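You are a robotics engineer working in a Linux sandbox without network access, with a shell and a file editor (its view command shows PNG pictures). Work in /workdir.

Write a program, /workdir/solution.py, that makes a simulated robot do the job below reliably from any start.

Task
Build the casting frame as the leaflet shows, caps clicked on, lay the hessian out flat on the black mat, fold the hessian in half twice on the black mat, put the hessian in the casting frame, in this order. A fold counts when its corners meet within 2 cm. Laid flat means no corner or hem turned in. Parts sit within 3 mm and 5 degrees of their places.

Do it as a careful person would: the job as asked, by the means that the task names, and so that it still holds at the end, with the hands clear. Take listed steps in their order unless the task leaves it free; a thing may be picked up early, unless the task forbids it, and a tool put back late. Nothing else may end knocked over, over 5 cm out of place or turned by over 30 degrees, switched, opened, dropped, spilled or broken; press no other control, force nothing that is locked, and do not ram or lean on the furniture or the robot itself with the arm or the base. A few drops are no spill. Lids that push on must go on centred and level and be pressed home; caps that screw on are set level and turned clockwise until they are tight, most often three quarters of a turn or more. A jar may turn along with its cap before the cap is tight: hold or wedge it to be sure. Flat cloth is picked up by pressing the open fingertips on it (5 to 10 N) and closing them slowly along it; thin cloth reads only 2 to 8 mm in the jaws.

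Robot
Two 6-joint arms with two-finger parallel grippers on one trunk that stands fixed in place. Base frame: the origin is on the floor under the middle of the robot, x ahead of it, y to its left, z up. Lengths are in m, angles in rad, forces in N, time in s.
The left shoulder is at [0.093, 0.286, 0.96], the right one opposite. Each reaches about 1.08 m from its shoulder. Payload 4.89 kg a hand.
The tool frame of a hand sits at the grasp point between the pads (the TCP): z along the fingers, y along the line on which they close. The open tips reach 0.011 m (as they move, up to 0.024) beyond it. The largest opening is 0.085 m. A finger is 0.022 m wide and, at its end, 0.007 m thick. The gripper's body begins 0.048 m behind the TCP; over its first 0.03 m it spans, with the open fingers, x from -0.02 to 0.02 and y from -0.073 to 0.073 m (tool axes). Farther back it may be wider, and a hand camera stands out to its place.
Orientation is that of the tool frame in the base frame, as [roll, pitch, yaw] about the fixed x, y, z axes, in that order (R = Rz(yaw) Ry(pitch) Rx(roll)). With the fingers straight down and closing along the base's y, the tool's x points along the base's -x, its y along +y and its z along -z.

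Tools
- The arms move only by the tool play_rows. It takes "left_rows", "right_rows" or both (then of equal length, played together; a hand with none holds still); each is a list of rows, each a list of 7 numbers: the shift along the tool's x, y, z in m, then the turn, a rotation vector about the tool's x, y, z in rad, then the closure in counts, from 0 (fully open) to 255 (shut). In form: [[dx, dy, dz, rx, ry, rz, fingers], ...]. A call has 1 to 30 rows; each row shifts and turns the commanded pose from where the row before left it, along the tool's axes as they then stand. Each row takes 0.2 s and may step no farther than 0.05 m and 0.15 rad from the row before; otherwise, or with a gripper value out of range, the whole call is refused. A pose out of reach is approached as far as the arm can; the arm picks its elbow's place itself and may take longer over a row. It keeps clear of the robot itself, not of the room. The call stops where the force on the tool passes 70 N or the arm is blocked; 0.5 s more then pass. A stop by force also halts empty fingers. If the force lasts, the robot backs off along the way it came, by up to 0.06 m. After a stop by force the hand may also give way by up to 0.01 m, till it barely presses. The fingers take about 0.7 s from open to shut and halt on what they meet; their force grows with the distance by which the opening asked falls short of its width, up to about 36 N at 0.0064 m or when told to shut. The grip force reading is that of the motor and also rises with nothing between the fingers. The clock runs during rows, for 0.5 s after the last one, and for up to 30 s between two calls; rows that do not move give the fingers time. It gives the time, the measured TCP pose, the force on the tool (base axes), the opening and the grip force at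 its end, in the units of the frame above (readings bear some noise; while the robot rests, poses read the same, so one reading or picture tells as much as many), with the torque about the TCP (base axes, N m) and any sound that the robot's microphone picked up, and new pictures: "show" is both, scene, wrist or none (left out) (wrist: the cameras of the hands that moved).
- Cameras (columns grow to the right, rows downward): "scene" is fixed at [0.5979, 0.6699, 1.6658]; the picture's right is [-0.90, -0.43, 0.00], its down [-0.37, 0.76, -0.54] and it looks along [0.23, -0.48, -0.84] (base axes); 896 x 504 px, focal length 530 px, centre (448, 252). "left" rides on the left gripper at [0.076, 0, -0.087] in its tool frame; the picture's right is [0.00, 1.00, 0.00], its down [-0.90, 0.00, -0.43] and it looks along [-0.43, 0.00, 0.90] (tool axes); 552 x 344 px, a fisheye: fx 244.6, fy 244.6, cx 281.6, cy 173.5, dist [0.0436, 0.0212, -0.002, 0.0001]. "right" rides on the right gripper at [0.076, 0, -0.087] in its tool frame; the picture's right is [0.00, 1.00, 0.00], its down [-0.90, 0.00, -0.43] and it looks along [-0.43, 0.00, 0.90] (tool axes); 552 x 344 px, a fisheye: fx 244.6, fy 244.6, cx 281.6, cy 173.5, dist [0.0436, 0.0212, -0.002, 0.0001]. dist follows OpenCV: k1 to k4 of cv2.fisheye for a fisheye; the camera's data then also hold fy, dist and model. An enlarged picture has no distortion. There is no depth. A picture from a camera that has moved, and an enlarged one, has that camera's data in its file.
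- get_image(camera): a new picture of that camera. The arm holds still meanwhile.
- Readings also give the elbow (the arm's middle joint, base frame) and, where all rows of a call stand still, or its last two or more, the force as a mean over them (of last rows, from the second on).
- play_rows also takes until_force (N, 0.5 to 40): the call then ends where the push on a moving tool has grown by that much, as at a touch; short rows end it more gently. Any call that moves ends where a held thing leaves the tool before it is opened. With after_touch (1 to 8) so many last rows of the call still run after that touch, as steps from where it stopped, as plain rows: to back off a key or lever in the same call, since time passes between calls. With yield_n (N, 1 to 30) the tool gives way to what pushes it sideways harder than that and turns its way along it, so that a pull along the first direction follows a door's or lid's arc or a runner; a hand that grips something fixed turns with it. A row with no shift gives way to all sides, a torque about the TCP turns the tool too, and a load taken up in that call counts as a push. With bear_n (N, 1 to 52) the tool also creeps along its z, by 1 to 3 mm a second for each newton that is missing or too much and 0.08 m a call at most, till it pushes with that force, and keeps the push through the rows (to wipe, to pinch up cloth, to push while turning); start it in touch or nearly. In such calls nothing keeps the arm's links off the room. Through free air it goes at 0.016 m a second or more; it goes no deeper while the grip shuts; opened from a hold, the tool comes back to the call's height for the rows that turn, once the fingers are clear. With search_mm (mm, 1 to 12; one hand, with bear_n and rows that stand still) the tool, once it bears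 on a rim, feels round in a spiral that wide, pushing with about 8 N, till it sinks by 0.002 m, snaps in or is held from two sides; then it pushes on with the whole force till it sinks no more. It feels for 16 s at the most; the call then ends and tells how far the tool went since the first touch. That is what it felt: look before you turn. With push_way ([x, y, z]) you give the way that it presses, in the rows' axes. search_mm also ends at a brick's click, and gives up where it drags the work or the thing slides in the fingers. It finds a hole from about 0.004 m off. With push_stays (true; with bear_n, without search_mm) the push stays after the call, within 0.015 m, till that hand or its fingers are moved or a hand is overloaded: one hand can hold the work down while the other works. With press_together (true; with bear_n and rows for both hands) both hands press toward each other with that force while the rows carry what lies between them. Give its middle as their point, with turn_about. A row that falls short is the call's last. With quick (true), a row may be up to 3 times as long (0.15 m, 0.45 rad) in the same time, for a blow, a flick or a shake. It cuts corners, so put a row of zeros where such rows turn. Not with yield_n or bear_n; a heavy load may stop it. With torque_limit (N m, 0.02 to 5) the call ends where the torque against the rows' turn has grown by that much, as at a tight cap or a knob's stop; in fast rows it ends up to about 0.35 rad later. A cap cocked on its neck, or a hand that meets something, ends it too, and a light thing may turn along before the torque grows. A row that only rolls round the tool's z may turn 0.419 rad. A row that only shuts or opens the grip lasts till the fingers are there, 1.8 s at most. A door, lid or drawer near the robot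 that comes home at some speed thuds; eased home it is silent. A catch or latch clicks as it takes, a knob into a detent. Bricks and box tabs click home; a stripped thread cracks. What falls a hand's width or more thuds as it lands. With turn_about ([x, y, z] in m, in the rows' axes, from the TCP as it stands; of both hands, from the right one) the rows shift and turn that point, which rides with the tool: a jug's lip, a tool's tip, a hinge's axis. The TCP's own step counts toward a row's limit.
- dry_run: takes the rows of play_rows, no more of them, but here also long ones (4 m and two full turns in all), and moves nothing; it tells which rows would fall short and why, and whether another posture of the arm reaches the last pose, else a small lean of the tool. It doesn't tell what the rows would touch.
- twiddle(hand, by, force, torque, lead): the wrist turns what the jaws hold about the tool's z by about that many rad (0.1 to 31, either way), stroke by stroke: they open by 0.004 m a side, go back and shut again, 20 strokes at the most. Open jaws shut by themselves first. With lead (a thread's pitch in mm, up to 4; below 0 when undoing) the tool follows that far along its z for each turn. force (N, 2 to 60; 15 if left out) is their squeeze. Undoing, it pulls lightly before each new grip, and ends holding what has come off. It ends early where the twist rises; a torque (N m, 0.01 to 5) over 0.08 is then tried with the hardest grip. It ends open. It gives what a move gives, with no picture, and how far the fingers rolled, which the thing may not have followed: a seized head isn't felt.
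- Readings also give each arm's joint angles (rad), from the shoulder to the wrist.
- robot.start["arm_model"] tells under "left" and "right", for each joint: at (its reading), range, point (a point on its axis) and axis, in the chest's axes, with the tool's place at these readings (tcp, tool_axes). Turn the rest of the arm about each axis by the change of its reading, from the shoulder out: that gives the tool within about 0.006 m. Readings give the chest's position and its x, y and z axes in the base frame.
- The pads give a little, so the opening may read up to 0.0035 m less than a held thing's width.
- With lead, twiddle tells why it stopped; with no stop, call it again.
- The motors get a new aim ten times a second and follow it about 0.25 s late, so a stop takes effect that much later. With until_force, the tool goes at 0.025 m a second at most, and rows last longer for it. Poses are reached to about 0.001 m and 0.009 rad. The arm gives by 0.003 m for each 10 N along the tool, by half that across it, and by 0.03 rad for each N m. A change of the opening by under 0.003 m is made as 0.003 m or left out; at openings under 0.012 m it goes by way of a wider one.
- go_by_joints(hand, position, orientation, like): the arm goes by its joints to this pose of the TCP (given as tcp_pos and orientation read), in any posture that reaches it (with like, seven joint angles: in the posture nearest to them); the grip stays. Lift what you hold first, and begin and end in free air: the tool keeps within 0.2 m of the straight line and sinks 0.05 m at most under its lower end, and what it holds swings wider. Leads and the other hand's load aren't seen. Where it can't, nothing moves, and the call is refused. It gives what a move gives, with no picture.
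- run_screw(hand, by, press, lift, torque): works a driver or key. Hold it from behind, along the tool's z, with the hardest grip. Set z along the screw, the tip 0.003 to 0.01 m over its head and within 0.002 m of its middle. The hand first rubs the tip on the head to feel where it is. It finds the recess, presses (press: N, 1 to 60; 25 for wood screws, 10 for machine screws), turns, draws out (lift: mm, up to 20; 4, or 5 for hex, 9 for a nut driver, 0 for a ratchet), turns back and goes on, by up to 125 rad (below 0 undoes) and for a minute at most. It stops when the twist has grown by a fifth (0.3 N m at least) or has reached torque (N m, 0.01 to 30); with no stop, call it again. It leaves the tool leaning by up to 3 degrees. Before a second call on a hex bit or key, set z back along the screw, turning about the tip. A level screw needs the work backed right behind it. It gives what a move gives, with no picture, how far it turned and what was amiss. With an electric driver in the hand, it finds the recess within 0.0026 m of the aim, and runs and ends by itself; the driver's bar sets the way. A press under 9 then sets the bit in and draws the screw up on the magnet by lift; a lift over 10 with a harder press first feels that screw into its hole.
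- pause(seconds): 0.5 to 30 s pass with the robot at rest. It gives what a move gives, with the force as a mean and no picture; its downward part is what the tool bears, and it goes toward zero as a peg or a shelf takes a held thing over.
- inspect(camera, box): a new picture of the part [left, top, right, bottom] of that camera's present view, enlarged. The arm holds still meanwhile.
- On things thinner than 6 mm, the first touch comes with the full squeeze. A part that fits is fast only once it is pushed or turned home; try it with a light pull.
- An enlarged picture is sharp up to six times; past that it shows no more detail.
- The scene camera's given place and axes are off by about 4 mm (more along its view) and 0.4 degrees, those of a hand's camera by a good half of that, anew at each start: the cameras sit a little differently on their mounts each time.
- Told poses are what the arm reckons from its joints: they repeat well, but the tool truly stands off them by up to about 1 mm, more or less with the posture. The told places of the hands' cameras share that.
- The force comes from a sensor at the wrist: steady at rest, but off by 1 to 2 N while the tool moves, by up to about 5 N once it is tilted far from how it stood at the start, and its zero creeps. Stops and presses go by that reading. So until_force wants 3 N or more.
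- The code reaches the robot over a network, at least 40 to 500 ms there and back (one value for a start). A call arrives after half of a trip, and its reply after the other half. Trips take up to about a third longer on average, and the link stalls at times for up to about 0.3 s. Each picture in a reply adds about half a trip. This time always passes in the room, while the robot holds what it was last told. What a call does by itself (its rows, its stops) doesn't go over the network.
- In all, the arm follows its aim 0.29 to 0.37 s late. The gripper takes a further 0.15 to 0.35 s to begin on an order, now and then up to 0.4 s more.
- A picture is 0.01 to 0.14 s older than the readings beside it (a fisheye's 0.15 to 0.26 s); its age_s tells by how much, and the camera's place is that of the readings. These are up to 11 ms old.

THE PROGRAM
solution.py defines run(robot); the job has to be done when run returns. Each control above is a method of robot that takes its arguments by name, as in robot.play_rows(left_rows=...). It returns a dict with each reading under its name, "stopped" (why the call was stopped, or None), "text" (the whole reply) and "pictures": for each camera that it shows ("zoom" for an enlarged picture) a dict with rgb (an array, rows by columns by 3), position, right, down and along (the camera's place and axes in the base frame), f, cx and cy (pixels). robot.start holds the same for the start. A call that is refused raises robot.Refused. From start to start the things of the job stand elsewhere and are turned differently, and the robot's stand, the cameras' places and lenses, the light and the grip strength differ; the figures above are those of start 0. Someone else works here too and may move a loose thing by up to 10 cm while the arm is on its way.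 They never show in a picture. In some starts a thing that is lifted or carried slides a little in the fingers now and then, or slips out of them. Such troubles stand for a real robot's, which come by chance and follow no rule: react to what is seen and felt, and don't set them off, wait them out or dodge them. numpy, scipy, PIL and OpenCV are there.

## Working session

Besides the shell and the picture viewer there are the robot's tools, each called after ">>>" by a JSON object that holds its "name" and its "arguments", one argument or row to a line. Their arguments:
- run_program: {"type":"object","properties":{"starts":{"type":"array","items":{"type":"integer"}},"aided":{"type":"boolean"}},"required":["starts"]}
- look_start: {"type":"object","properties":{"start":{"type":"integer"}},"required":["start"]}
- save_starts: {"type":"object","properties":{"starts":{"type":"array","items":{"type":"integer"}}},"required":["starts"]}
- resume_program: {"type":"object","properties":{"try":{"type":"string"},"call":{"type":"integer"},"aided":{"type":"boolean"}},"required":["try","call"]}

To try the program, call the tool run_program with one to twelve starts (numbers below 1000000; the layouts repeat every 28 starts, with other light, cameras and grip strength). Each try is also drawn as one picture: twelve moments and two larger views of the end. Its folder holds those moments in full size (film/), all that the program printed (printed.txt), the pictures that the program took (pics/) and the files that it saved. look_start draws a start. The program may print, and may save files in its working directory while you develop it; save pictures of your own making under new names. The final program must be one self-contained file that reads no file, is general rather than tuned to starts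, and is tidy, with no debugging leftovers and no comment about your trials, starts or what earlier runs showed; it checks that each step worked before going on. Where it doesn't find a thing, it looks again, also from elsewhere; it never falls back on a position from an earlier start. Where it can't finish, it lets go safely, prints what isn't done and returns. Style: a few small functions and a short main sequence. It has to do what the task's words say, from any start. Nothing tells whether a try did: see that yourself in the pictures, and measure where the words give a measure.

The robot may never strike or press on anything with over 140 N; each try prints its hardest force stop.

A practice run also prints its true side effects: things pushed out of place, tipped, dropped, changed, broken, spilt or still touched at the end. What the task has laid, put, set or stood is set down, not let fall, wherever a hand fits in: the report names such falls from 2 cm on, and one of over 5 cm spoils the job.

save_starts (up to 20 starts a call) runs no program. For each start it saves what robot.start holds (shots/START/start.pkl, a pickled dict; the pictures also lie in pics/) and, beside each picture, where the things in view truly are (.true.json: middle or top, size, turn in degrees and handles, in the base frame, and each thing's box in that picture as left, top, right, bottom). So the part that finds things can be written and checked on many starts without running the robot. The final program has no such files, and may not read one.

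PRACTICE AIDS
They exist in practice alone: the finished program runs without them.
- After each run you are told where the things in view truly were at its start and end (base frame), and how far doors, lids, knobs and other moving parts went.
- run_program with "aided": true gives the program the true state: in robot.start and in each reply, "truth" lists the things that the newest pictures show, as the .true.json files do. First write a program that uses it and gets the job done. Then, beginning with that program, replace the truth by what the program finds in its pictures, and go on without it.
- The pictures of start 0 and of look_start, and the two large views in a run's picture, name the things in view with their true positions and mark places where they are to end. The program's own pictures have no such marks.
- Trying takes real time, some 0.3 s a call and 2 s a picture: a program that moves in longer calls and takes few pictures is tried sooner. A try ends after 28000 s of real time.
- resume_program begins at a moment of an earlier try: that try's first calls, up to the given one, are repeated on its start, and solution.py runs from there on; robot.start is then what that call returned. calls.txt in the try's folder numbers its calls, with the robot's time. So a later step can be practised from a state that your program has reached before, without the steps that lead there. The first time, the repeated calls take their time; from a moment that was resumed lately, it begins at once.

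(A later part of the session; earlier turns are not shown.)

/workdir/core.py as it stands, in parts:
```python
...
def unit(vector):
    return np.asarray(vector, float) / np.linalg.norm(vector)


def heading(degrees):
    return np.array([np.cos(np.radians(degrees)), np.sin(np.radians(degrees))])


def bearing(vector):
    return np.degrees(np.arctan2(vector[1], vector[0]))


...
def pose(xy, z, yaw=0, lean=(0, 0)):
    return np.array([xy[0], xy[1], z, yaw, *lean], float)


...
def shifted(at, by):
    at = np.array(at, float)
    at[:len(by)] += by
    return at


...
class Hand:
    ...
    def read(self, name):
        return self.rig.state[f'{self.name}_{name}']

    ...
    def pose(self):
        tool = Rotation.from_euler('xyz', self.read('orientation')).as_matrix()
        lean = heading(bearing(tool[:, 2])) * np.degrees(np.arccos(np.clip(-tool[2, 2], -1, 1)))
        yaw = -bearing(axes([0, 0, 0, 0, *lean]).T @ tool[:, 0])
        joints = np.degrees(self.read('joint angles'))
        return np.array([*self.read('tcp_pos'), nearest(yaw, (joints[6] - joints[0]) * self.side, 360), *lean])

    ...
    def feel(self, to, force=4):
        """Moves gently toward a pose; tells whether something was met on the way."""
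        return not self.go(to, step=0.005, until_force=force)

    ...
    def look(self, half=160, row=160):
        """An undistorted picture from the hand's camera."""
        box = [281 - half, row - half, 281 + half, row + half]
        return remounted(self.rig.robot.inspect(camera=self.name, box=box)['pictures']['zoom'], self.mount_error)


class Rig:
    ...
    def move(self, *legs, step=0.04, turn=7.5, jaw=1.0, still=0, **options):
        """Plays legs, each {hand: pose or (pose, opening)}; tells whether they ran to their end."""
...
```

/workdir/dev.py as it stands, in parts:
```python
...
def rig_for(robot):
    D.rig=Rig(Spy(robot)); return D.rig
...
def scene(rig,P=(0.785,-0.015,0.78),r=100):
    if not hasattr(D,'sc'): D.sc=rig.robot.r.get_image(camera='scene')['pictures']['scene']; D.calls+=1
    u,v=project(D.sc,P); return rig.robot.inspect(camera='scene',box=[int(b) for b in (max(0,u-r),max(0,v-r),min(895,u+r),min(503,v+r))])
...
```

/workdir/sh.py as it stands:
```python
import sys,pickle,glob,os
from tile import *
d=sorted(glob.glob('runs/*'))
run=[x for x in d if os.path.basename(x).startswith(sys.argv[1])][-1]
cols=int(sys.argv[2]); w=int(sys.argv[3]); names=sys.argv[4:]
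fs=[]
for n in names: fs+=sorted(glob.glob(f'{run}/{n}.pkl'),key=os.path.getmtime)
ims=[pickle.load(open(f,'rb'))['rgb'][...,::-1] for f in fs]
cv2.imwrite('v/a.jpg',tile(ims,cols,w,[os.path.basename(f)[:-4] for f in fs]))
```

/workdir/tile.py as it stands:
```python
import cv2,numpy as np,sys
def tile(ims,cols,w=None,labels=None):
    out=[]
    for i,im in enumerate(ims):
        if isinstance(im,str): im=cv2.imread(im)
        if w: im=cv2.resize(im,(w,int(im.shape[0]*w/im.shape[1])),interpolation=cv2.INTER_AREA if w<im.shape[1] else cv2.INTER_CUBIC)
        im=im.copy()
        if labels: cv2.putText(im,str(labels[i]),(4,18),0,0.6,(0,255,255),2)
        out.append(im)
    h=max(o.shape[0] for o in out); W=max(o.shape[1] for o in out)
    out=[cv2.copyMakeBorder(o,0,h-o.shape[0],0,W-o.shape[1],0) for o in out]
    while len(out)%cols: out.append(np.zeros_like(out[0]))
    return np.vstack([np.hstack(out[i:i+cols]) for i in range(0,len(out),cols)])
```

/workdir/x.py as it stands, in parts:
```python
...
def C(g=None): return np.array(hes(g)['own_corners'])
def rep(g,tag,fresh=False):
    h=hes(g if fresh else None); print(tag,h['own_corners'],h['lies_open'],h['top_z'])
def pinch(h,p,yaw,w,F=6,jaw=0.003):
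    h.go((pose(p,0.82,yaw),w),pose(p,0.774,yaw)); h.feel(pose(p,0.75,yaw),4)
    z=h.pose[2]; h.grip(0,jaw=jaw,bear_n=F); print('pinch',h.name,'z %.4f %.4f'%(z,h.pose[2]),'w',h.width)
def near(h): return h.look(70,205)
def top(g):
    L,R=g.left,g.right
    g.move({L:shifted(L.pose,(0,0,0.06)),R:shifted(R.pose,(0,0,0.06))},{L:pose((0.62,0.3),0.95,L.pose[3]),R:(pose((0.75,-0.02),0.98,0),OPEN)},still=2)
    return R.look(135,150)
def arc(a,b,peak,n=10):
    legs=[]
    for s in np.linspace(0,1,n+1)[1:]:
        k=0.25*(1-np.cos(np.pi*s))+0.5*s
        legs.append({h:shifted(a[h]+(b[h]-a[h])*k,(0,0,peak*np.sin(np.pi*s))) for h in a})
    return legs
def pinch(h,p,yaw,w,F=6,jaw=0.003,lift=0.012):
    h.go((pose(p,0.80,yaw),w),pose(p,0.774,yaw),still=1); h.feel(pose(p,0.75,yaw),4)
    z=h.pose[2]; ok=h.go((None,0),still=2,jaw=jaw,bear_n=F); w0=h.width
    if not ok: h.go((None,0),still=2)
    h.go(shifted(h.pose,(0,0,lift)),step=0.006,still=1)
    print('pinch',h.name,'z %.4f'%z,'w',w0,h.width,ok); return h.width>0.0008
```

View /workdir/v/a.jpg

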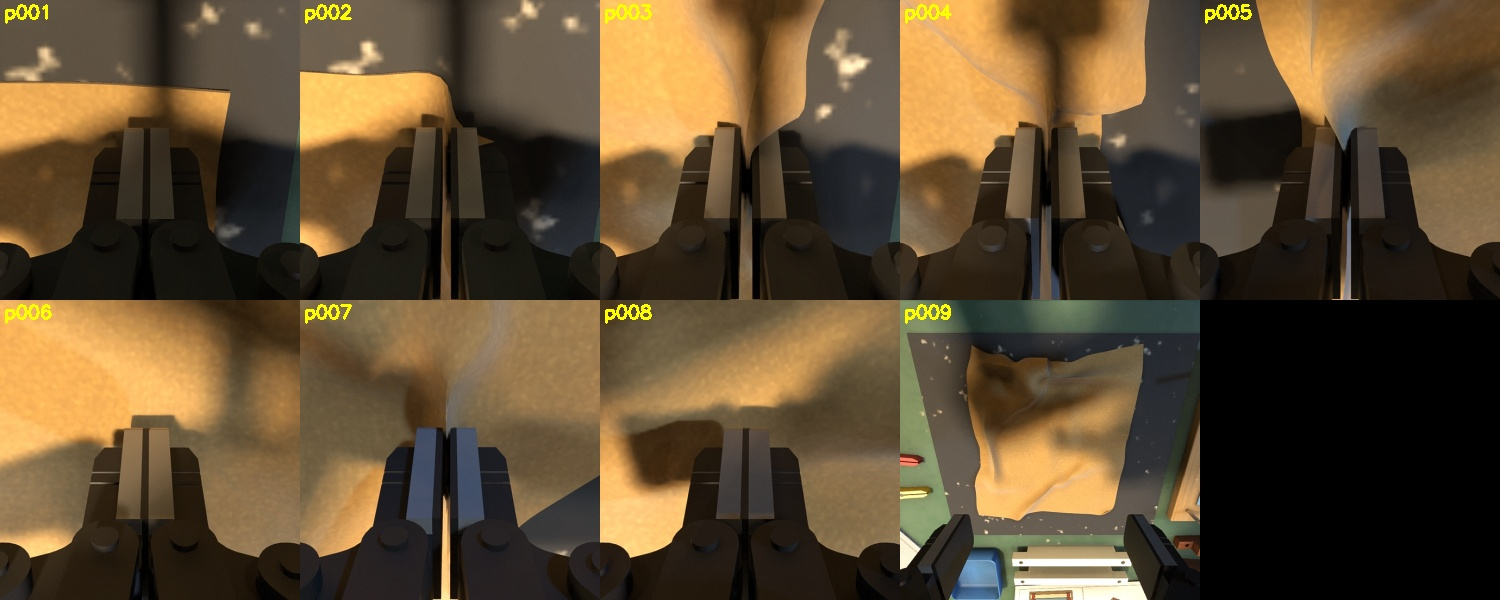

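```bash
cd /workdir && cat > solution.py <<'EOF'
import sys; sys.path.insert(0,'/workdir')
from x import *
def run(robot):
    g=rig_for(robot); L,R=g.left,g.right
    c=C(g); rep(g,'start')
    dout,w,side=-0.004,0.04,0.013
    pinch(L,c[0,:2]+(w/2-dout,-side),-90,w,lift=0.004); near(L)
    R.go(pose((0.68,-0.14),0.9,90))
    pinch(R,c[1,:2]+(w/2-dout,side),90,w,lift=0.004); near(R); rep(g,'pinched')
    a={L:L.pose,R:R.pose}; b={L:pose((0.89,L.pose[1]-0.003),0.78,-90),R:pose((0.895,R.pose[1]-0.003),0.78,90)}
    g.move(*arc(a,b,0.095),step=0.015,still=1); near(L); near(R); rep(g,'over'); print(L.pose,R.pose)
    g.move({L:(None,0.05),R:(None,0.05)},still=3); near(L); near(R); rep(g,'open')
    top(g); rep(g,'end'); scene(g,r=70)
EOF
```

```text
(no output)
```

>>> {"name": "resume_program", "arguments": {
  "try": "016_start10",
  "call": 21,
  "aided": true
}}

```text
start 10: the program ran to its end; ended at 94 s after 22 calls; force stops 0; side effects: none; picture: runs/029_start10/film.png
truly, at the start (base frame, m): long fence middle [0.953, 0.342, 0.758], turned -88.0 degrees; short fence middle [0.98, 0.02, 0.758], turned -90.0 degrees; long fence middle [1.017, 0.282, 0.758], turned -96.0 degrees; short fence middle [1.03, 0.02, 0.758], turned -90.0 degrees; pin cap middle [0.634, 0.468, 0.749], turned 38.0 degrees; pin cap middle [0.753, 0.497, 0.749], turned 8.0 degrees; pin cap middle [0.811, 0.475, 0.749], turned 1.0 degrees; pin cap middle [0.893, 0.449, 0.749], turned -10.0 degrees; hessian middle [0.782, -0.016, 0.759], its own corners [[0.764, 0.093, 0.743], [0.796, -0.004, 0.743], [0.867, -0.114, 0.743], [0.679, -0.031, 0.743]], 35% lying open; black mat top [0.785, -0.015, 0.742], turned -90.0 degrees; casting frame top [0.77, 0.305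, 0.761], turned -90.0 degrees; red peg middle [0.79, -0.26, 0.748], turned -95.0 degrees; yellow peg middle [0.85, -0.26, 0.748], turned -86.0 degrees
truly, at the end (base frame, m): long fence middle [0.953, 0.342, 0.758], turned -88.0 degrees; short fence middle [0.98, 0.02, 0.758], turned -90.0 degrees; long fence middle [1.017, 0.282, 0.758], turned -96.0 degrees; short fence middle [1.03, 0.02, 0.758], turned -90.0 degrees; pin cap middle [0.634, 0.468, 0.749], turned 38.0 degrees; pin cap middle [0.753, 0.497, 0.749], turned 8.0 degrees; pin cap middle [0.811, 0.475, 0.749], turned 1.0 degrees; pin cap middle [0.893, 0.449, 0.749], turned -10.0 degrees; hessian middle [0.841, -0.037, 0.75], its own corners [[0.71, -0.012, 0.758], [0.865, -0.132, 0.746], [0.891, -0.155, 0.743], [0.899, 0.088, 0.752]], 49% lying open; black mat top [0.785, -0.015, 0.742], turned -90.0 degrees; casting frame top [0.77, 0.305, 0.761], turned -90.0 degrees; red peg middle [0.79, -0.26, 0.748], turned -95.0 degrees; yellow peg middle [0.85, -0.26, 0.748], turned -86.0 degrees; blue tin middle [1.03, -0.17, 0.757], turned -90.0 degrees
start [[0.64, 0.114, 0.743], [0.648, -0.133, 0.744], [0.921, -0.138, 0.743], [0.905, 0.099, 0.752]] 0.99 0.752
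pinch left z 0.7655 w 0.0016 0.0 True
pinch right z 0.7657 w 0.0084 0.008 True
pinched [[0.641, 0.111, 0.743], [0.653, -0.126, 0.743], [0.895, -0.153, 0.743], [0.9, 0.089, 0.752]] 0.96 0.759
over [[0.712, -0.008, 0.762], [0.879, -0.129, 0.746], [0.891, -0.155, 0.743], [0.899, 0.088, 0.752]] 0.48 0.777
[  0.8899   0.0981   0.7802 -89.9311  -0.0911  -0.1147] [ 0.8944 -0.123   0.7809 90.1028  0.091   0.1148]
open [[0.71, -0.012, 0.758], [0.865, -0.132, 0.746], [0.891, -0.155, 0.743], [0.899, 0.088, 0.752]] 0.49 0.773
end [[0.71, -0.012, 0.758], [0.865, -0.132, 0.746], [0.891, -0.155, 0.743], [0.899, 0.088, 0.752]] 0.49 0.773
```

```bash
cd /workdir && cut -c1-150 runs/029*/log.txt; python3 sh.py 029 4 380 'p00[2-9]'
```

```text
(no output)
```

View /workdir/v/a.jpg

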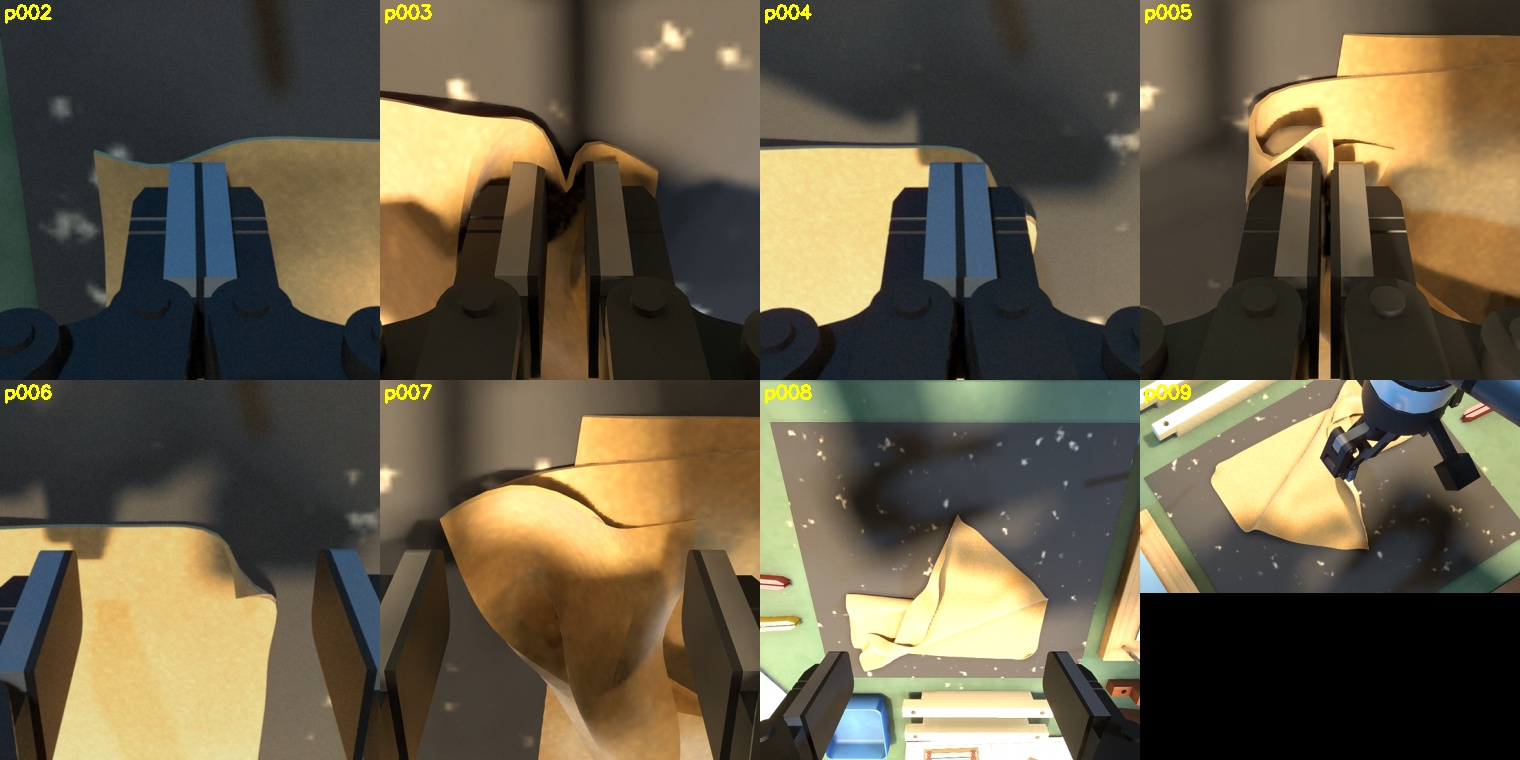

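```bash
cd /workdir && cat >> x.py <<'EOF'
def cpinch(h,tip,az,yaw,din=0.034,dout=0.002,F=8,anchor=1,lift=0.004,jaw=0.003):
    u=heading(az); w=din+dout; p=np.array(tip[:2])+u*(din-w/2)
    h.go((pose(p,0.80,yaw),w),pose(p,0.774,yaw),still=1); h.feel(pose(p,0.75,yaw),4)
    z=h.pose[2]; ok=h.go((shifted(h.pose,u*w/2*anchor),0),still=2,jaw=jaw,bear_n=F); w0=h.width
    if not ok: h.go((None,0),still=2)
    h.go(shifted(h.pose,(0,0,lift)),step=0.006,still=1)
    print('pinch',h.name,'z %.4f'%z,'w',w0,h.width,ok,h.pose[:3]); return h.width>0.0008
EOF
cat > solution.py <<'EOF'
import sys; sys.path.insert(0,'/workdir')
from x import *
def run(robot):
    g=rig_for(robot); L,R=g.left,g.right
    c=C(g); rep(g,'start')
    for k in range(2):
        if cpinch(L,c[0],-45,-135,din=0.034+0.008*k): break
        near(L); L.go(shifted(L.pose,(0,0,0.02))); c=C()
    near(L); c=C(); rep(g,'L')
    R.go(pose((0.68,-0.14),0.9,135))
    for k in range(2):
        if cpinch(R,c[1],45,135,din=0.034+0.008*k): break
        near(R); R.go(shifted(R.pose,(0,0,0.02))); c=C()
    near(R); rep(g,'pinched')
    a={L:L.pose,R:R.pose}; b={L:pose((0.895,L.pose[1]-0.003),0.78,-45),R:pose((0.90,R.pose[1]-0.003),0.78,45)}
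    g.move(*arc(a,b,0.095),step=0.015,still=1); near(L); near(R); rep(g,'over'); print(L.pose,R.pose)
    g.move({L:(None,0.05),R:(None,0.05)},still=3); near(L); near(R); rep(g,'open')
    top(g); rep(g,'end')
EOF
```

```text
(no output)
```

>>> {"name": "resume_program", "arguments": {
  "try": "016_start10",
  "call": 21,
  "aided": true
}}

```text
start 10: the program ran to its end; ended at 96 s after 26 calls; force stops 0; side effects: none; picture: runs/030_start10/film.png
truly, at the start (base frame, m): long fence middle [0.953, 0.342, 0.758], turned -88.0 degrees; short fence middle [0.98, 0.02, 0.758], turned -90.0 degrees; long fence middle [1.017, 0.282, 0.758], turned -96.0 degrees; short fence middle [1.03, 0.02, 0.758], turned -90.0 degrees; pin cap middle [0.634, 0.468, 0.749], turned 38.0 degrees; pin cap middle [0.753, 0.497, 0.749], turned 8.0 degrees; pin cap middle [0.811, 0.475, 0.749], turned 1.0 degrees; pin cap middle [0.893, 0.449, 0.749], turned -10.0 degrees; hessian middle [0.782, -0.016, 0.759], its own corners [[0.764, 0.093, 0.743], [0.796, -0.004, 0.743], [0.867, -0.114, 0.743], [0.679, -0.031, 0.743]], 35% lying open; black mat top [0.785, -0.015, 0.742], turned -90.0 degrees; casting frame top [0.77, 0.305, 0.761], turned -90.0 degrees; red peg middle [0.79, -0.26, 0.748], turned -95.0 degrees; yellow peg middle [0.85, -0.26, 0.748], turned -86.0 degrees
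truly, at the end (base frame, m): long fence middle [0.953, 0.342, 0.758], turned -88.0 degrees; short fence middle [0.98, 0.02, 0.758], turned -90.0 degrees; long fence middle [1.017, 0.282, 0.758], turned -96.0 degrees; short fence middle [1.03, 0.02, 0.758], turned -90.0 degrees; pin cap middle [0.634, 0.468, 0.749], turned 38.0 degrees; pin cap middle [0.753, 0.497, 0.749], turned 8.0 degrees; pin cap middle [0.811, 0.475, 0.749], turned 1.0 degrees; pin cap middle [0.893, 0.449, 0.749], turned -10.0 degrees; hessian middle [0.861, -0.016, 0.745], its own corners [[0.93, 0.106, 0.75], [0.916, -0.129, 0.759], [0.921, -0.137, 0.743], [0.905, 0.099, 0.751]], 50% lying open; black mat top [0.785, -0.015, 0.742], turned -90.0 degrees; casting frame top [0.77, 0.305, 0.761], turned -90.0 degrees; red peg middle [0.79, -0.26, 0.748], turned -95.0 degrees; yellow peg middle [0.85, -0.26, 0.748], turned -86.0 degrees; blue tin middle [1.03, -0.17, 0.757], turned -90.0 degrees
start [[0.64, 0.114, 0.743], [0.648, -0.133, 0.744], [0.921, -0.138, 0.743], [0.905, 0.099, 0.752]] 0.99 0.752
pinch left z 0.7658 w 0.0 0.0 True [0.665  0.0899 0.7679]
pinch left z 0.7649 w 0.002 0.002 True [0.6771 0.0824 0.767 ]
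L [[0.675, 0.08, 0.767], [0.648, -0.133, 0.744], [0.921, -0.137, 0.743], [0.905, 0.099, 0.752]] 0.95 0.767
pinch right z 0.7659 w 0.0024 0.0024 True [ 0.6729 -0.1096  0.7682]
pinched [[0.675, 0.08, 0.767], [0.672, -0.109, 0.746], [0.921, -0.137, 0.743], [0.905, 0.099, 0.752]] 0.93 0.767
over [[0.896, 0.077, 0.78], [0.902, -0.11, 0.757], [0.921, -0.138, 0.743], [0.905, 0.099, 0.752]] 0.48 0.78
[  0.8948   0.08     0.7802 -45.0112   0.0645  -0.0975] [ 0.8998 -0.1118  0.7794 45.0111 -0.0165  0.0165]
open [[0.917, 0.09, 0.779], [0.916, -0.129, 0.759], [0.921, -0.137, 0.743], [0.905, 0.099, 0.752]] 0.5 0.779
end [[0.93, 0.106, 0.75], [0.916, -0.129, 0.759], [0.921, -0.137, 0.743], [0.905, 0.099, 0.751]] 0.5 0.76
```

```bash
cd /workdir && cut -c1-150 runs/030*/log.txt; python3 sh.py 030 4 380 'p00[2-9]' 'p01*'
```

```text
(no output)
```

View /workdir/v/a.jpg

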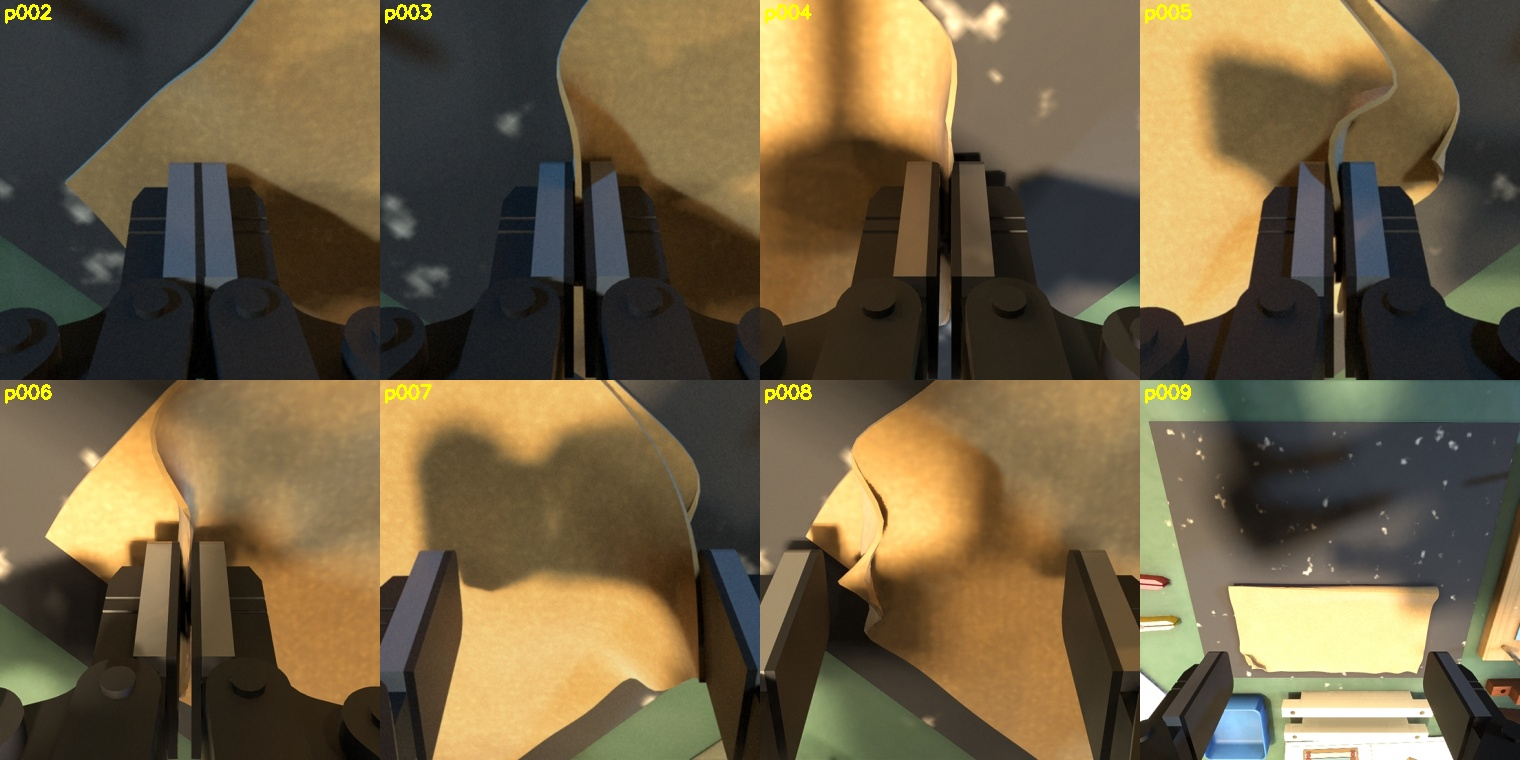

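```bash
cd /workdir && cat > solution.py <<'EOF'
import sys; sys.path.insert(0,'/workdir')
from x import *
def run(robot):
    g=rig_for(robot); L,R=g.left,g.right
    c=C(g); rep(g,'start')
    R.go(pose((0.68,-0.14),0.9,135))
    for h,i,az,yaw in ((L,0,-45,-135),(R,1,45,135)):
        u=heading(az); w=0.05
        for din in (0.016,0.028,0.040):
            p=c[i,:2]+u*(din-w/2); lean=-2*u
            h.go((pose(p,0.785,yaw,lean),w),pose(p,0.772,yaw,lean)); h.feel(pose(p,0.75,yaw,lean),8)
            near(h); a=C()[i]; f=h.read('force')[2]
            h.feel(pose(p,0.745,yaw,lean),22); near(h); print(i,din,a,f,C()[i],h.read('force')[2],h.pose[2])
            h.go(shifted(h.pose,(0,0,0.015)))
        h.go(shifted(h.pose,(0,0,0.05)))
EOF
```

```text
(no output)
```

>>> {"name": "resume_program", "arguments": {
  "try": "016_start10",
  "call": 21,
  "aided": true
}}

```text
start 10: the program ran to its end; ended at 95 s after 40 calls; force stops 0; side effects: none; picture: runs/031_start10/film.png
truly, at the start (base frame, m): long fence middle [0.953, 0.342, 0.758], turned -88.0 degrees; short fence middle [0.98, 0.02, 0.758], turned -90.0 degrees; long fence middle [1.017, 0.282, 0.758], turned -96.0 degrees; short fence middle [1.03, 0.02, 0.758], turned -90.0 degrees; pin cap middle [0.634, 0.468, 0.749], turned 38.0 degrees; pin cap middle [0.753, 0.497, 0.749], turned 8.0 degrees; pin cap middle [0.811, 0.475, 0.749], turned 1.0 degrees; pin cap middle [0.893, 0.449, 0.749], turned -10.0 degrees; hessian middle [0.782, -0.016, 0.759], its own corners [[0.764, 0.093, 0.743], [0.796, -0.004, 0.743], [0.867, -0.114, 0.743], [0.679, -0.031, 0.743]], 35% lying open; black mat top [0.785, -0.015, 0.742], turned -90.0 degrees; casting frame top [0.77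, 0.305, 0.761], turned -90.0 degrees; red peg middle [0.79, -0.26, 0.748], turned -95.0 degrees; yellow peg middle [0.85, -0.26, 0.748], turned -86.0 degrees
truly, at the end (base frame, m): long fence middle [0.953, 0.342, 0.758], turned -88.0 degrees; short fence middle [0.98, 0.02, 0.758], turned -90.0 degrees; long fence middle [1.017, 0.282, 0.758], turned -96.0 degrees; short fence middle [1.03, 0.02, 0.758], turned -90.0 degrees; pin cap middle [0.634, 0.468, 0.749], turned 38.0 degrees; pin cap middle [0.753, 0.497, 0.749], turned 8.0 degrees; pin cap middle [0.811, 0.475, 0.749], turned 1.0 degrees; pin cap middle [0.893, 0.449, 0.749], turned -10.0 degrees; hessian middle [0.781, -0.014, 0.743], its own corners [[0.641, 0.114, 0.743], [0.648, -0.132, 0.744], [0.921, -0.138, 0.743], [0.905, 0.099, 0.752]], 99% lying open; black mat top [0.785, -0.015, 0.742], turned -90.0 degrees; casting frame top [0.77, 0.305, 0.761], turned -90.0 degrees; red peg middle [0.79, -0.26, 0.748], turned -95.0 degrees; yellow peg middle [0.85, -0.26, 0.748], turned -86.0 degrees; blue tin middle [1.03, -0.17, 0.757], turned -90.0 degrees
start [[0.64, 0.114, 0.743], [0.648, -0.133, 0.744], [0.921, -0.138, 0.743], [0.905, 0.099, 0.752]] 0.99 0.752
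0 0.016 [0.64  0.114 0.743] 1.6 [0.64  0.114 0.743] 3.7 0.763
0 0.028 [0.642 0.113 0.743] 2.8 [0.642 0.113 0.743] 2.8 0.7627
0 0.04 [0.641 0.114 0.743] 2.0 [0.641 0.114 0.743] 2.6 0.7624
1 0.016 [ 0.648 -0.133  0.744] 1.3 [ 0.648 -0.133  0.744] 1.9 0.763
1 0.028 [ 0.648 -0.132  0.745] 1.2 [ 0.648 -0.132  0.745] 1.8 0.7631
1 0.04 [ 0.648 -0.133  0.745] 0.7 [ 0.648 -0.133  0.745] 2.6 0.7628
```

```bash
cd /workdir && tail -4 runs/030_start10/calls.txt | cut -c1-150; cat >> x.py <<'EOF'
def cpinch(h,tip,az,yaw,din=0.034,dout=0.002,F=8,anchor=1,lift=0.004,jaw=0.003,tilt=0,z0=0.80):
    u=heading(az); w=din+dout; ln=tilt*u; p=np.array(tip[:2])+u*(din-w/2-TIP*np.radians(tilt))
    h.go((pose(p,z0,yaw,ln),w),pose(p,0.778,yaw,ln),still=1); h.feel(pose(p,0.75,yaw,ln),4)
    z=h.pose[2]; ok=h.go((shifted(h.pose,u*w/2*anchor),0),still=2,jaw=jaw,bear_n=F); w0=h.width
    if not ok: h.go((None,0),still=2)
    h.go(shifted(h.pose,(0,0,lift)),step=0.006,still=1)
    print('pinch',h.name,'z %.4f'%z,'w',w0,h.width,ok,h.pose[:3]); return h.width>0.0008
EOF
cat > solution.py <<'EOF'
import sys; sys.path.insert(0,'/workdir')
from x import *
def run(robot):
    g=rig_for(robot); L,R=g.left,g.right
    c=C(g); rep(g,'start')
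    cpinch(R,(0.855,-0.136),90,0,din=0.045,dout=0.004,tilt=4); near(R); rep(g,'pinched')
    a={R:R.pose}; b={R:pose((R.pose[0],0.07),0.785,0)}; legs=arc(a,b,0.085)
    g.move(*legs[:5],step=0.015); scene(g,(0.85,0,0.79),55); g.move(*legs[5:],step=0.015,still=1); near(R); scene(g,(0.85,0,0.79),55); rep(g,'over'); print(R.pose)
    g.move({R:(None,0.05)},still=3); near(R); rep(g,'open')
    R.go(shifted(R.pose,(0,0,0.07)),(pose((0.87,0.03),0.88,0),OPEN),still=1); R.look(110,130); rep(g,'end')
EOF
```

```text
44 92.0 s inspect
45 92.2 s inspect
46 95.8 s play_rows
47 95.9 s inspect
```

>>> {"name": "resume_program", "arguments": {
  "try": "030_start10",
  "call": 47,
  "aided": true
}}

```text
start 10: the program ran to its end; ended at 117 s after 16 calls; force stops 0; side effects: none; picture: runs/032_start10/film.png
truly, at the start (base frame, m): long fence middle [0.953, 0.342, 0.758], turned -88.0 degrees; short fence middle [0.98, 0.02, 0.758], turned -90.0 degrees; long fence middle [1.017, 0.282, 0.758], turned -96.0 degrees; short fence middle [1.03, 0.02, 0.758], turned -90.0 degrees; pin cap middle [0.634, 0.468, 0.749], turned 38.0 degrees; pin cap middle [0.753, 0.497, 0.749], turned 8.0 degrees; pin cap middle [0.811, 0.475, 0.749], turned 1.0 degrees; pin cap middle [0.893, 0.449, 0.749], turned -10.0 degrees; hessian middle [0.782, -0.016, 0.759], its own corners [[0.764, 0.093, 0.743], [0.796, -0.004, 0.743], [0.867, -0.114, 0.743], [0.679, -0.031, 0.743]], 35% lying open; black mat top [0.785, -0.015, 0.742], turned -90.0 degrees; casting frame top [0.77, 0.305, 0.761], turned -90.0 degrees; red peg middle [0.79, -0.26, 0.748], turned -95.0 degrees; yellow peg middle [0.85, -0.26, 0.748], turned -86.0 degrees
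truly, at the end (base frame, m): long fence middle [0.953, 0.342, 0.758], turned -88.0 degrees; short fence middle [0.98, 0.02, 0.758], turned -90.0 degrees; long fence middle [1.017, 0.282, 0.758], turned -96.0 degrees; short fence middle [1.03, 0.02, 0.758], turned -90.0 degrees; pin cap middle [0.634, 0.468, 0.749], turned 38.0 degrees; pin cap middle [0.753, 0.497, 0.749], turned 8.0 degrees; pin cap middle [0.811, 0.475, 0.749], turned 1.0 degrees; pin cap middle [0.893, 0.449, 0.749], turned -10.0 degrees; hessian middle [0.863, 0.056, 0.751], its own corners [[0.93, 0.105, 0.752], [0.91, 0.099, 0.777], [0.907, 0.069, 0.782], [0.904, 0.098, 0.751]], 23% lying open; black mat top [0.785, -0.015, 0.742], turned -90.0 degrees; casting frame top [0.77, 0.305, 0.761], turned -90.0 degrees; blue tin middle [1.03, -0.17, 0.757], turned -90.0 degrees; casting frame leaflet middle [1.165, 0.12, 0.873], turned -87.0 degrees; yellow peg middle [0.85, -0.26, 0.748], turned -86.0 degrees; red peg middle [0.79, -0.26, 0.748], turned -95.0 degrees
start [[0.93, 0.106, 0.75], [0.916, -0.129, 0.759], [0.921, -0.137, 0.743], [0.905, 0.099, 0.751]] 0.5 0.76
pinch right z 0.7663 w 0.0048 0.0044 True [ 0.8548 -0.0937  0.7685]
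pinched [[0.93, 0.106, 0.75], [0.903, -0.121, 0.763], [0.902, -0.127, 0.754], [0.904, 0.098, 0.751]] 0.44 0.769
over [[0.93, 0.105, 0.751], [0.913, 0.05, 0.787], [0.907, 0.036, 0.762], [0.905, 0.099, 0.751]] 0.23 0.787
[ 0.8553  0.0702  0.7852 -0.2965  3.7383  2.4748]
open [[0.93, 0.105, 0.752], [0.91, 0.099, 0.777], [0.907, 0.069, 0.782], [0.904, 0.098, 0.751]] 0.23 0.783
end [[0.93, 0.105, 0.752], [0.91, 0.099, 0.777], [0.907, 0.069, 0.782], [0.904, 0.098, 0.751]] 0.23 0.783
```

```bash
cd /workdir && cut -c1-150 runs/032*/log.txt; python3 sh.py 032 3 400 'p00[2-9]' 'p01*'
```

```text
(no output)
```

View /workdir/v/a.jpg

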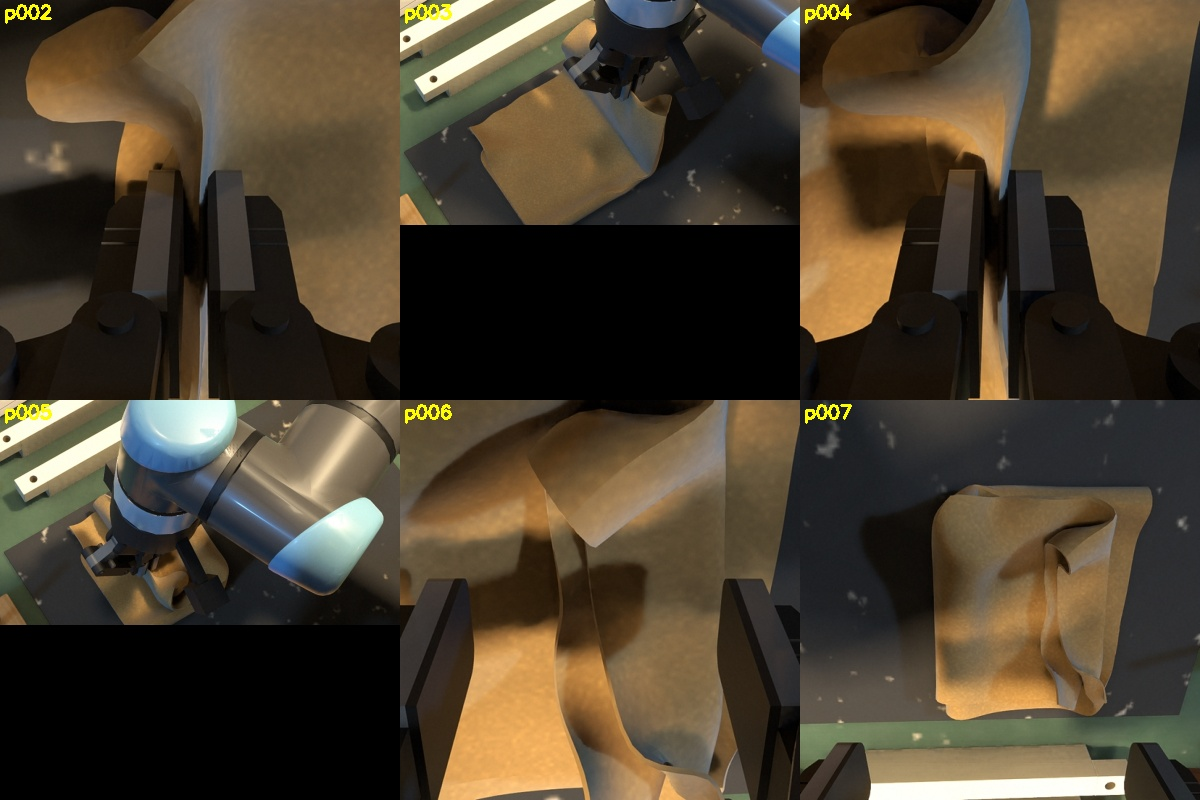

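```bash
cd /workdir && cat > solution.py <<'EOF'
import sys; sys.path.insert(0,'/workdir')
from x import *
def steps(h,i,tip,az,yaw,din,dout,tilt,F=8):
    u=heading(az); w=din+dout; ln=tilt*u; p=np.array(tip[:2])+u*(din-w/2-TIP*np.radians(tilt))
    h.go((pose(p,0.80,yaw,ln),w),pose(p,0.776,yaw,ln),still=1); h.feel(pose(p,0.75,yaw,ln),4); near(h); print('touch',C()[i])
    for d in (0.009,0.009,0.009,None):
        d=d or h.opening
        h.go((shifted(h.pose,u*d/2),h.opening-d),jaw=0.003,bear_n=F); near(h); print(h.width,h.pose[2],h.read('force'),C()[i])
def run(robot):
    g=rig_for(robot); L,R=g.left,g.right
    c=C(g); rep(g,'start')
    steps(L,0,c[0],-45,-135,0.042,0.002,0)
    L.go((shifted(L.pose,(0,0,0.005)),0.05),shifted(L.pose,(0,0,0.05)))
    R.go(pose((0.68,-0.14),0.9,135))
    steps(R,1,c[1],45,135,0.042,0.002,0)
    R.go((shifted(R.pose,(0,0,0.005)),0.05),shifted(R.pose,(0,0,0.05))); near(R); rep(g,'end')
EOF
```

```text
(no output)
```

>>> {"name": "resume_program", "arguments": {
  "try": "016_start10",
  "call": 21,
  "aided": true
}}

```text
start 10: the program ran to its end; ended at 84 s after 27 calls; force stops 0; side effects: none; picture: runs/033_start10/film.png
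truly, at the start (base frame, m): long fence middle [0.953, 0.342, 0.758], turned -88.0 degrees; short fence middle [0.98, 0.02, 0.758], turned -90.0 degrees; long fence middle [1.017, 0.282, 0.758], turned -96.0 degrees; short fence middle [1.03, 0.02, 0.758], turned -90.0 degrees; pin cap middle [0.634, 0.468, 0.749], turned 38.0 degrees; pin cap middle [0.753, 0.497, 0.749], turned 8.0 degrees; pin cap middle [0.811, 0.475, 0.749], turned 1.0 degrees; pin cap middle [0.893, 0.449, 0.749], turned -10.0 degrees; hessian middle [0.782, -0.016, 0.759], its own corners [[0.764, 0.093, 0.743], [0.796, -0.004, 0.743], [0.867, -0.114, 0.743], [0.679, -0.031, 0.743]], 35% lying open; black mat top [0.785, -0.015, 0.742], turned -90.0 degrees; casting frame top [0.77, 0.305, 0.761], turned -90.0 degrees; red peg middle [0.79, -0.26, 0.748], turned -95.0 degrees; yellow peg middle [0.85, -0.26, 0.748], turned -86.0 degrees
truly, at the end (base frame, m): long fence middle [0.953, 0.342, 0.758], turned -88.0 degrees; short fence middle [0.98, 0.02, 0.758], turned -90.0 degrees; long fence middle [1.017, 0.282, 0.758], turned -96.0 degrees; short fence middle [1.03, 0.02, 0.758], turned -90.0 degrees; pin cap middle [0.634, 0.468, 0.749], turned 38.0 degrees; pin cap middle [0.753, 0.497, 0.749], turned 8.0 degrees; pin cap middle [0.811, 0.475, 0.749], turned 1.0 degrees; pin cap middle [0.893, 0.449, 0.749], turned -10.0 degrees; hessian middle [0.781, -0.014, 0.744], its own corners [[0.65, 0.106, 0.743], [0.656, -0.121, 0.75], [0.921, -0.137, 0.743], [0.905, 0.099, 0.752]], 97% lying open; black mat top [0.785, -0.015, 0.742], turned -90.0 degrees; casting frame top [0.77, 0.305, 0.761], turned -90.0 degrees; red peg middle [0.79, -0.26, 0.748], turned -95.0 degrees; yellow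 peg middle [0.85, -0.26, 0.748], turned -86.0 degrees; blue tin middle [1.03, -0.17, 0.757], turned -90.0 degrees
start [[0.64, 0.114, 0.743], [0.648, -0.133, 0.744], [0.921, -0.138, 0.743], [0.905, 0.099, 0.752]] 0.99 0.752
touch [0.64  0.114 0.743]
0.034 0.7655 [-1.7, -1.4, 9.2] [0.647 0.107 0.743]
0.026 0.7662 [-0.7, -0.7, 9.5] [0.653 0.101 0.743]
0.0164 0.7668 [-1.6, -0.7, 7.3] [0.66  0.095 0.743]
0.0016 0.7667 [-5.1, 5.0, 9.8] [0.67  0.086 0.743]
touch [ 0.648 -0.133  0.745]
0.034 0.7656 [1.4, -1.0, 9.1] [ 0.655 -0.126  0.744]
0.0228 0.7664 [0.5, 0.0, 9.8] [ 0.662 -0.119  0.744]
0.016 0.7669 [-0.8, 0.1, 7.1] [ 0.667 -0.114  0.744]
0.0024 0.7667 [-4.4, -3.4, 8.9] [ 0.676 -0.104  0.745]
end [[0.65, 0.106, 0.743], [0.656, -0.121, 0.75], [0.921, -0.137, 0.743], [0.905, 0.099, 0.752]] 0.97 0.754
```

```bash
cd /workdir && cut -c1-150 runs/033*/log.txt; python3 sh.py 033 5 310 'p00[2-9]' 'p01[01]'
```

```text
(no output)
```

View /workdir/v/a.jpg

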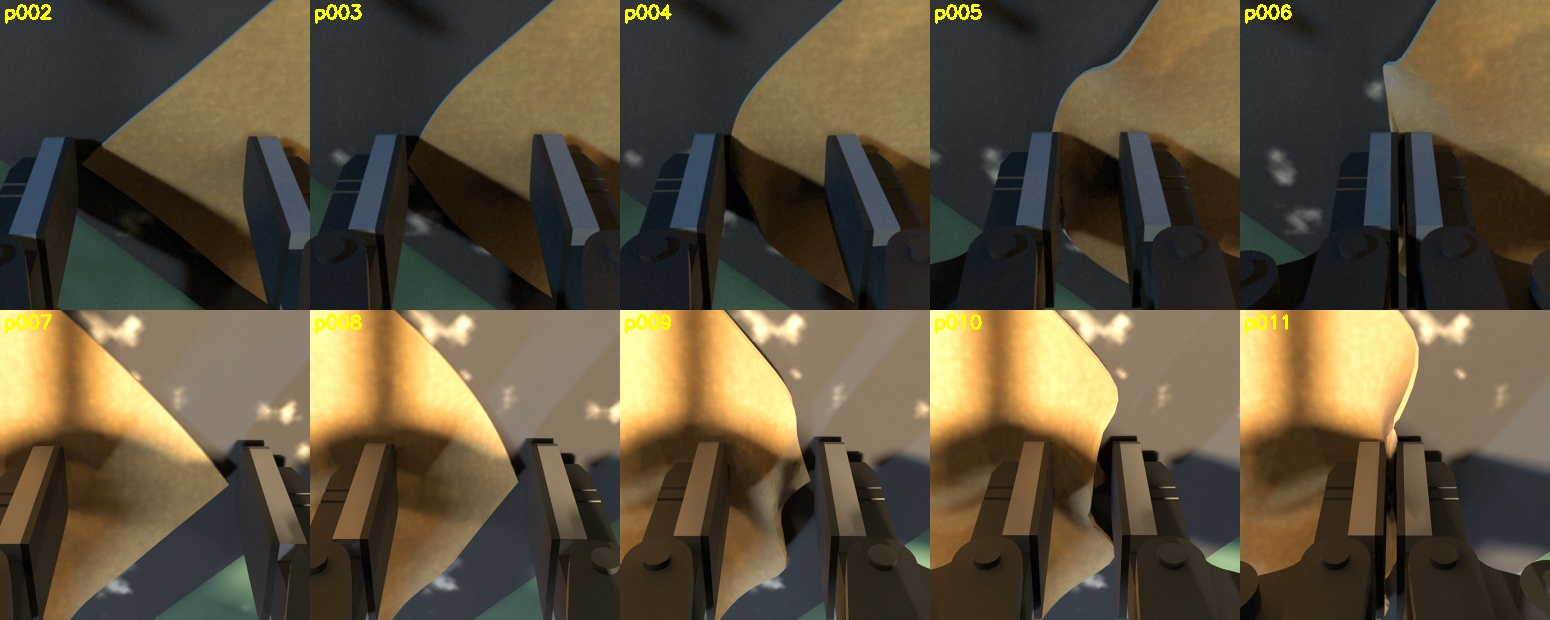

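```bash
cd /workdir && cat >> x.py <<'EOF'
def mpinch(g,spots,w=0.05,F=8,jaw=0.003):
    g.move({h:(pose(p,0.82,y),w) for h,(p,y) in spots.items()},{h:pose(p,0.774,y) for h,(p,y) in spots.items()},still=1)
    for h,(p,y) in spots.items(): h.feel(pose(p,0.75,y),4)
    ok=g.move({h:(None,0) for h in spots},jaw=jaw,still=2,bear_n=F)
    if not ok: g.move({h:(None,0) for h in spots},still=2)
    print('pinch',[(h.width,h.pose[:3]) for h in spots],ok)
EOF
cat > solution.py <<'EOF'
import sys; sys.path.insert(0,'/workdir')
from x import *
def run(robot):
    g=rig_for(robot); L,R=g.left,g.right
    c=C(g); c[3]=(0.915,0.107,0.743)
    a,b=(c[0]+c[3])[:2]/2,(c[1]+c[2])[:2]/2; u=unit(a-b); yaw=bearing(u)
    R.go(pose((0.75,-0.14),0.9,90))
    mpinch(g,{L:(a-0.03*u,yaw-180),R:(b+0.03*u,yaw)}); near(L); near(R); rep(g,'pinched')
    s={L:L.pose,R:R.pose}; v=heading(yaw-90)
    at=lambda d,z,lean=0:{h:pose(s[h][:2]+d*v,z,s[h][3],-lean*v) for h in s}
    g.move(at(0,0.90),at(-0.07,0.90),step=0.012,still=3); scene(g,(0.75,0,0.8),65); rep(g,'hang')
    g.move(at(-0.06,0.88),at(-0.01,0.84,10),at(0.04,0.80,25),at(0.06,0.775,35),step=0.012,still=1); scene(g,(0.78,0,0.78),65); rep(g,'down')
    g.move({h:(None,0.025) for h in s},still=2); near(R)
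    g.move(at(0.09,0.80,35)); top(g); rep(g,'end')
EOF
```

```text
(no output)
```

>>> {"name": "resume_program", "arguments": {
  "try": "016_start10",
  "call": 21,
  "aided": true
}}

```text
start 10: the program ran to its end; ended at 84 s after 19 calls; force stops 0; side effects: none; picture: runs/034_start10/film.png
truly, at the start (base frame, m): long fence middle [0.953, 0.342, 0.758], turned -88.0 degrees; short fence middle [0.98, 0.02, 0.758], turned -90.0 degrees; long fence middle [1.017, 0.282, 0.758], turned -96.0 degrees; short fence middle [1.03, 0.02, 0.758], turned -90.0 degrees; pin cap middle [0.634, 0.468, 0.749], turned 38.0 degrees; pin cap middle [0.753, 0.497, 0.749], turned 8.0 degrees; pin cap middle [0.811, 0.475, 0.749], turned 1.0 degrees; pin cap middle [0.893, 0.449, 0.749], turned -10.0 degrees; hessian middle [0.782, -0.016, 0.759], its own corners [[0.764, 0.093, 0.743], [0.796, -0.004, 0.743], [0.867, -0.114, 0.743], [0.679, -0.031, 0.743]], 35% lying open; black mat top [0.785, -0.015, 0.742], turned -90.0 degrees; casting frame top [0.77, 0.305, 0.761], turned -90.0 degrees; red peg middle [0.79, -0.26, 0.748], turned -95.0 degrees; yellow peg middle [0.85, -0.26, 0.748], turned -86.0 degrees
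truly, at the end (base frame, m): long fence middle [0.953, 0.342, 0.758], turned -88.0 degrees; short fence middle [0.98, 0.02, 0.758], turned -90.0 degrees; long fence middle [1.017, 0.282, 0.758], turned -96.0 degrees; short fence middle [1.03, 0.02, 0.758], turned -90.0 degrees; pin cap middle [0.634, 0.468, 0.749], turned 38.0 degrees; pin cap middle [0.753, 0.497, 0.749], turned 8.0 degrees; pin cap middle [0.811, 0.475, 0.749], turned 1.0 degrees; pin cap middle [0.893, 0.449, 0.749], turned -10.0 degrees; hessian middle [0.78, -0.011, 0.746], its own corners [[0.714, 0.12, 0.743], [0.717, -0.131, 0.746], [0.721, -0.138, 0.743], [0.743, 0.093, 0.743]], 49% lying open; black mat top [0.785, -0.015, 0.742], turned -90.0 degrees; casting frame top [0.77, 0.305, 0.761], turned -90.0 degrees; red peg middle [0.79, -0.26, 0.748], turned -95.0 degrees; yellow peg middle [0.85, -0.26, 0.748], turned -86.0 degrees; blue tin middle [1.03, -0.17, 0.757], turned -90.0 degrees
pinch [(0.002, array([0.7788, 0.0802, 0.7667])), (0.002, array([ 0.7835, -0.1053,  0.7671]))] False
pinched [[0.659, 0.118, 0.743], [0.667, -0.136, 0.745], [0.9, -0.139, 0.743], [0.884, 0.1, 0.752]] 0.86 0.76
hang [[0.651, 0.106, 0.775], [0.706, -0.13, 0.757], [0.715, -0.138, 0.757], [0.729, 0.094, 0.767]] 0.12 0.893
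down [[0.716, 0.121, 0.743], [0.718, -0.131, 0.746], [0.721, -0.138, 0.743], [0.744, 0.093, 0.743]] 0.47 0.771
end [[0.714, 0.12, 0.743], [0.717, -0.131, 0.746], [0.721, -0.138, 0.743], [0.743, 0.093, 0.743]] 0.49 0.763
```

```bash
cd /workdir && cut -c1-150 runs/034*/log.txt; python3 sh.py 034 3 450 'p00[2-9]' 'p01[01]'; tail -1 runs/034*/calls.txt
```

```text
[6 p1 15s]    * {'stopped': 'stopped in row 16 (left hand): the held thing left the tool; the commanded pose is now the measured one', 'stopped in row
40 84.3 s inspect
```

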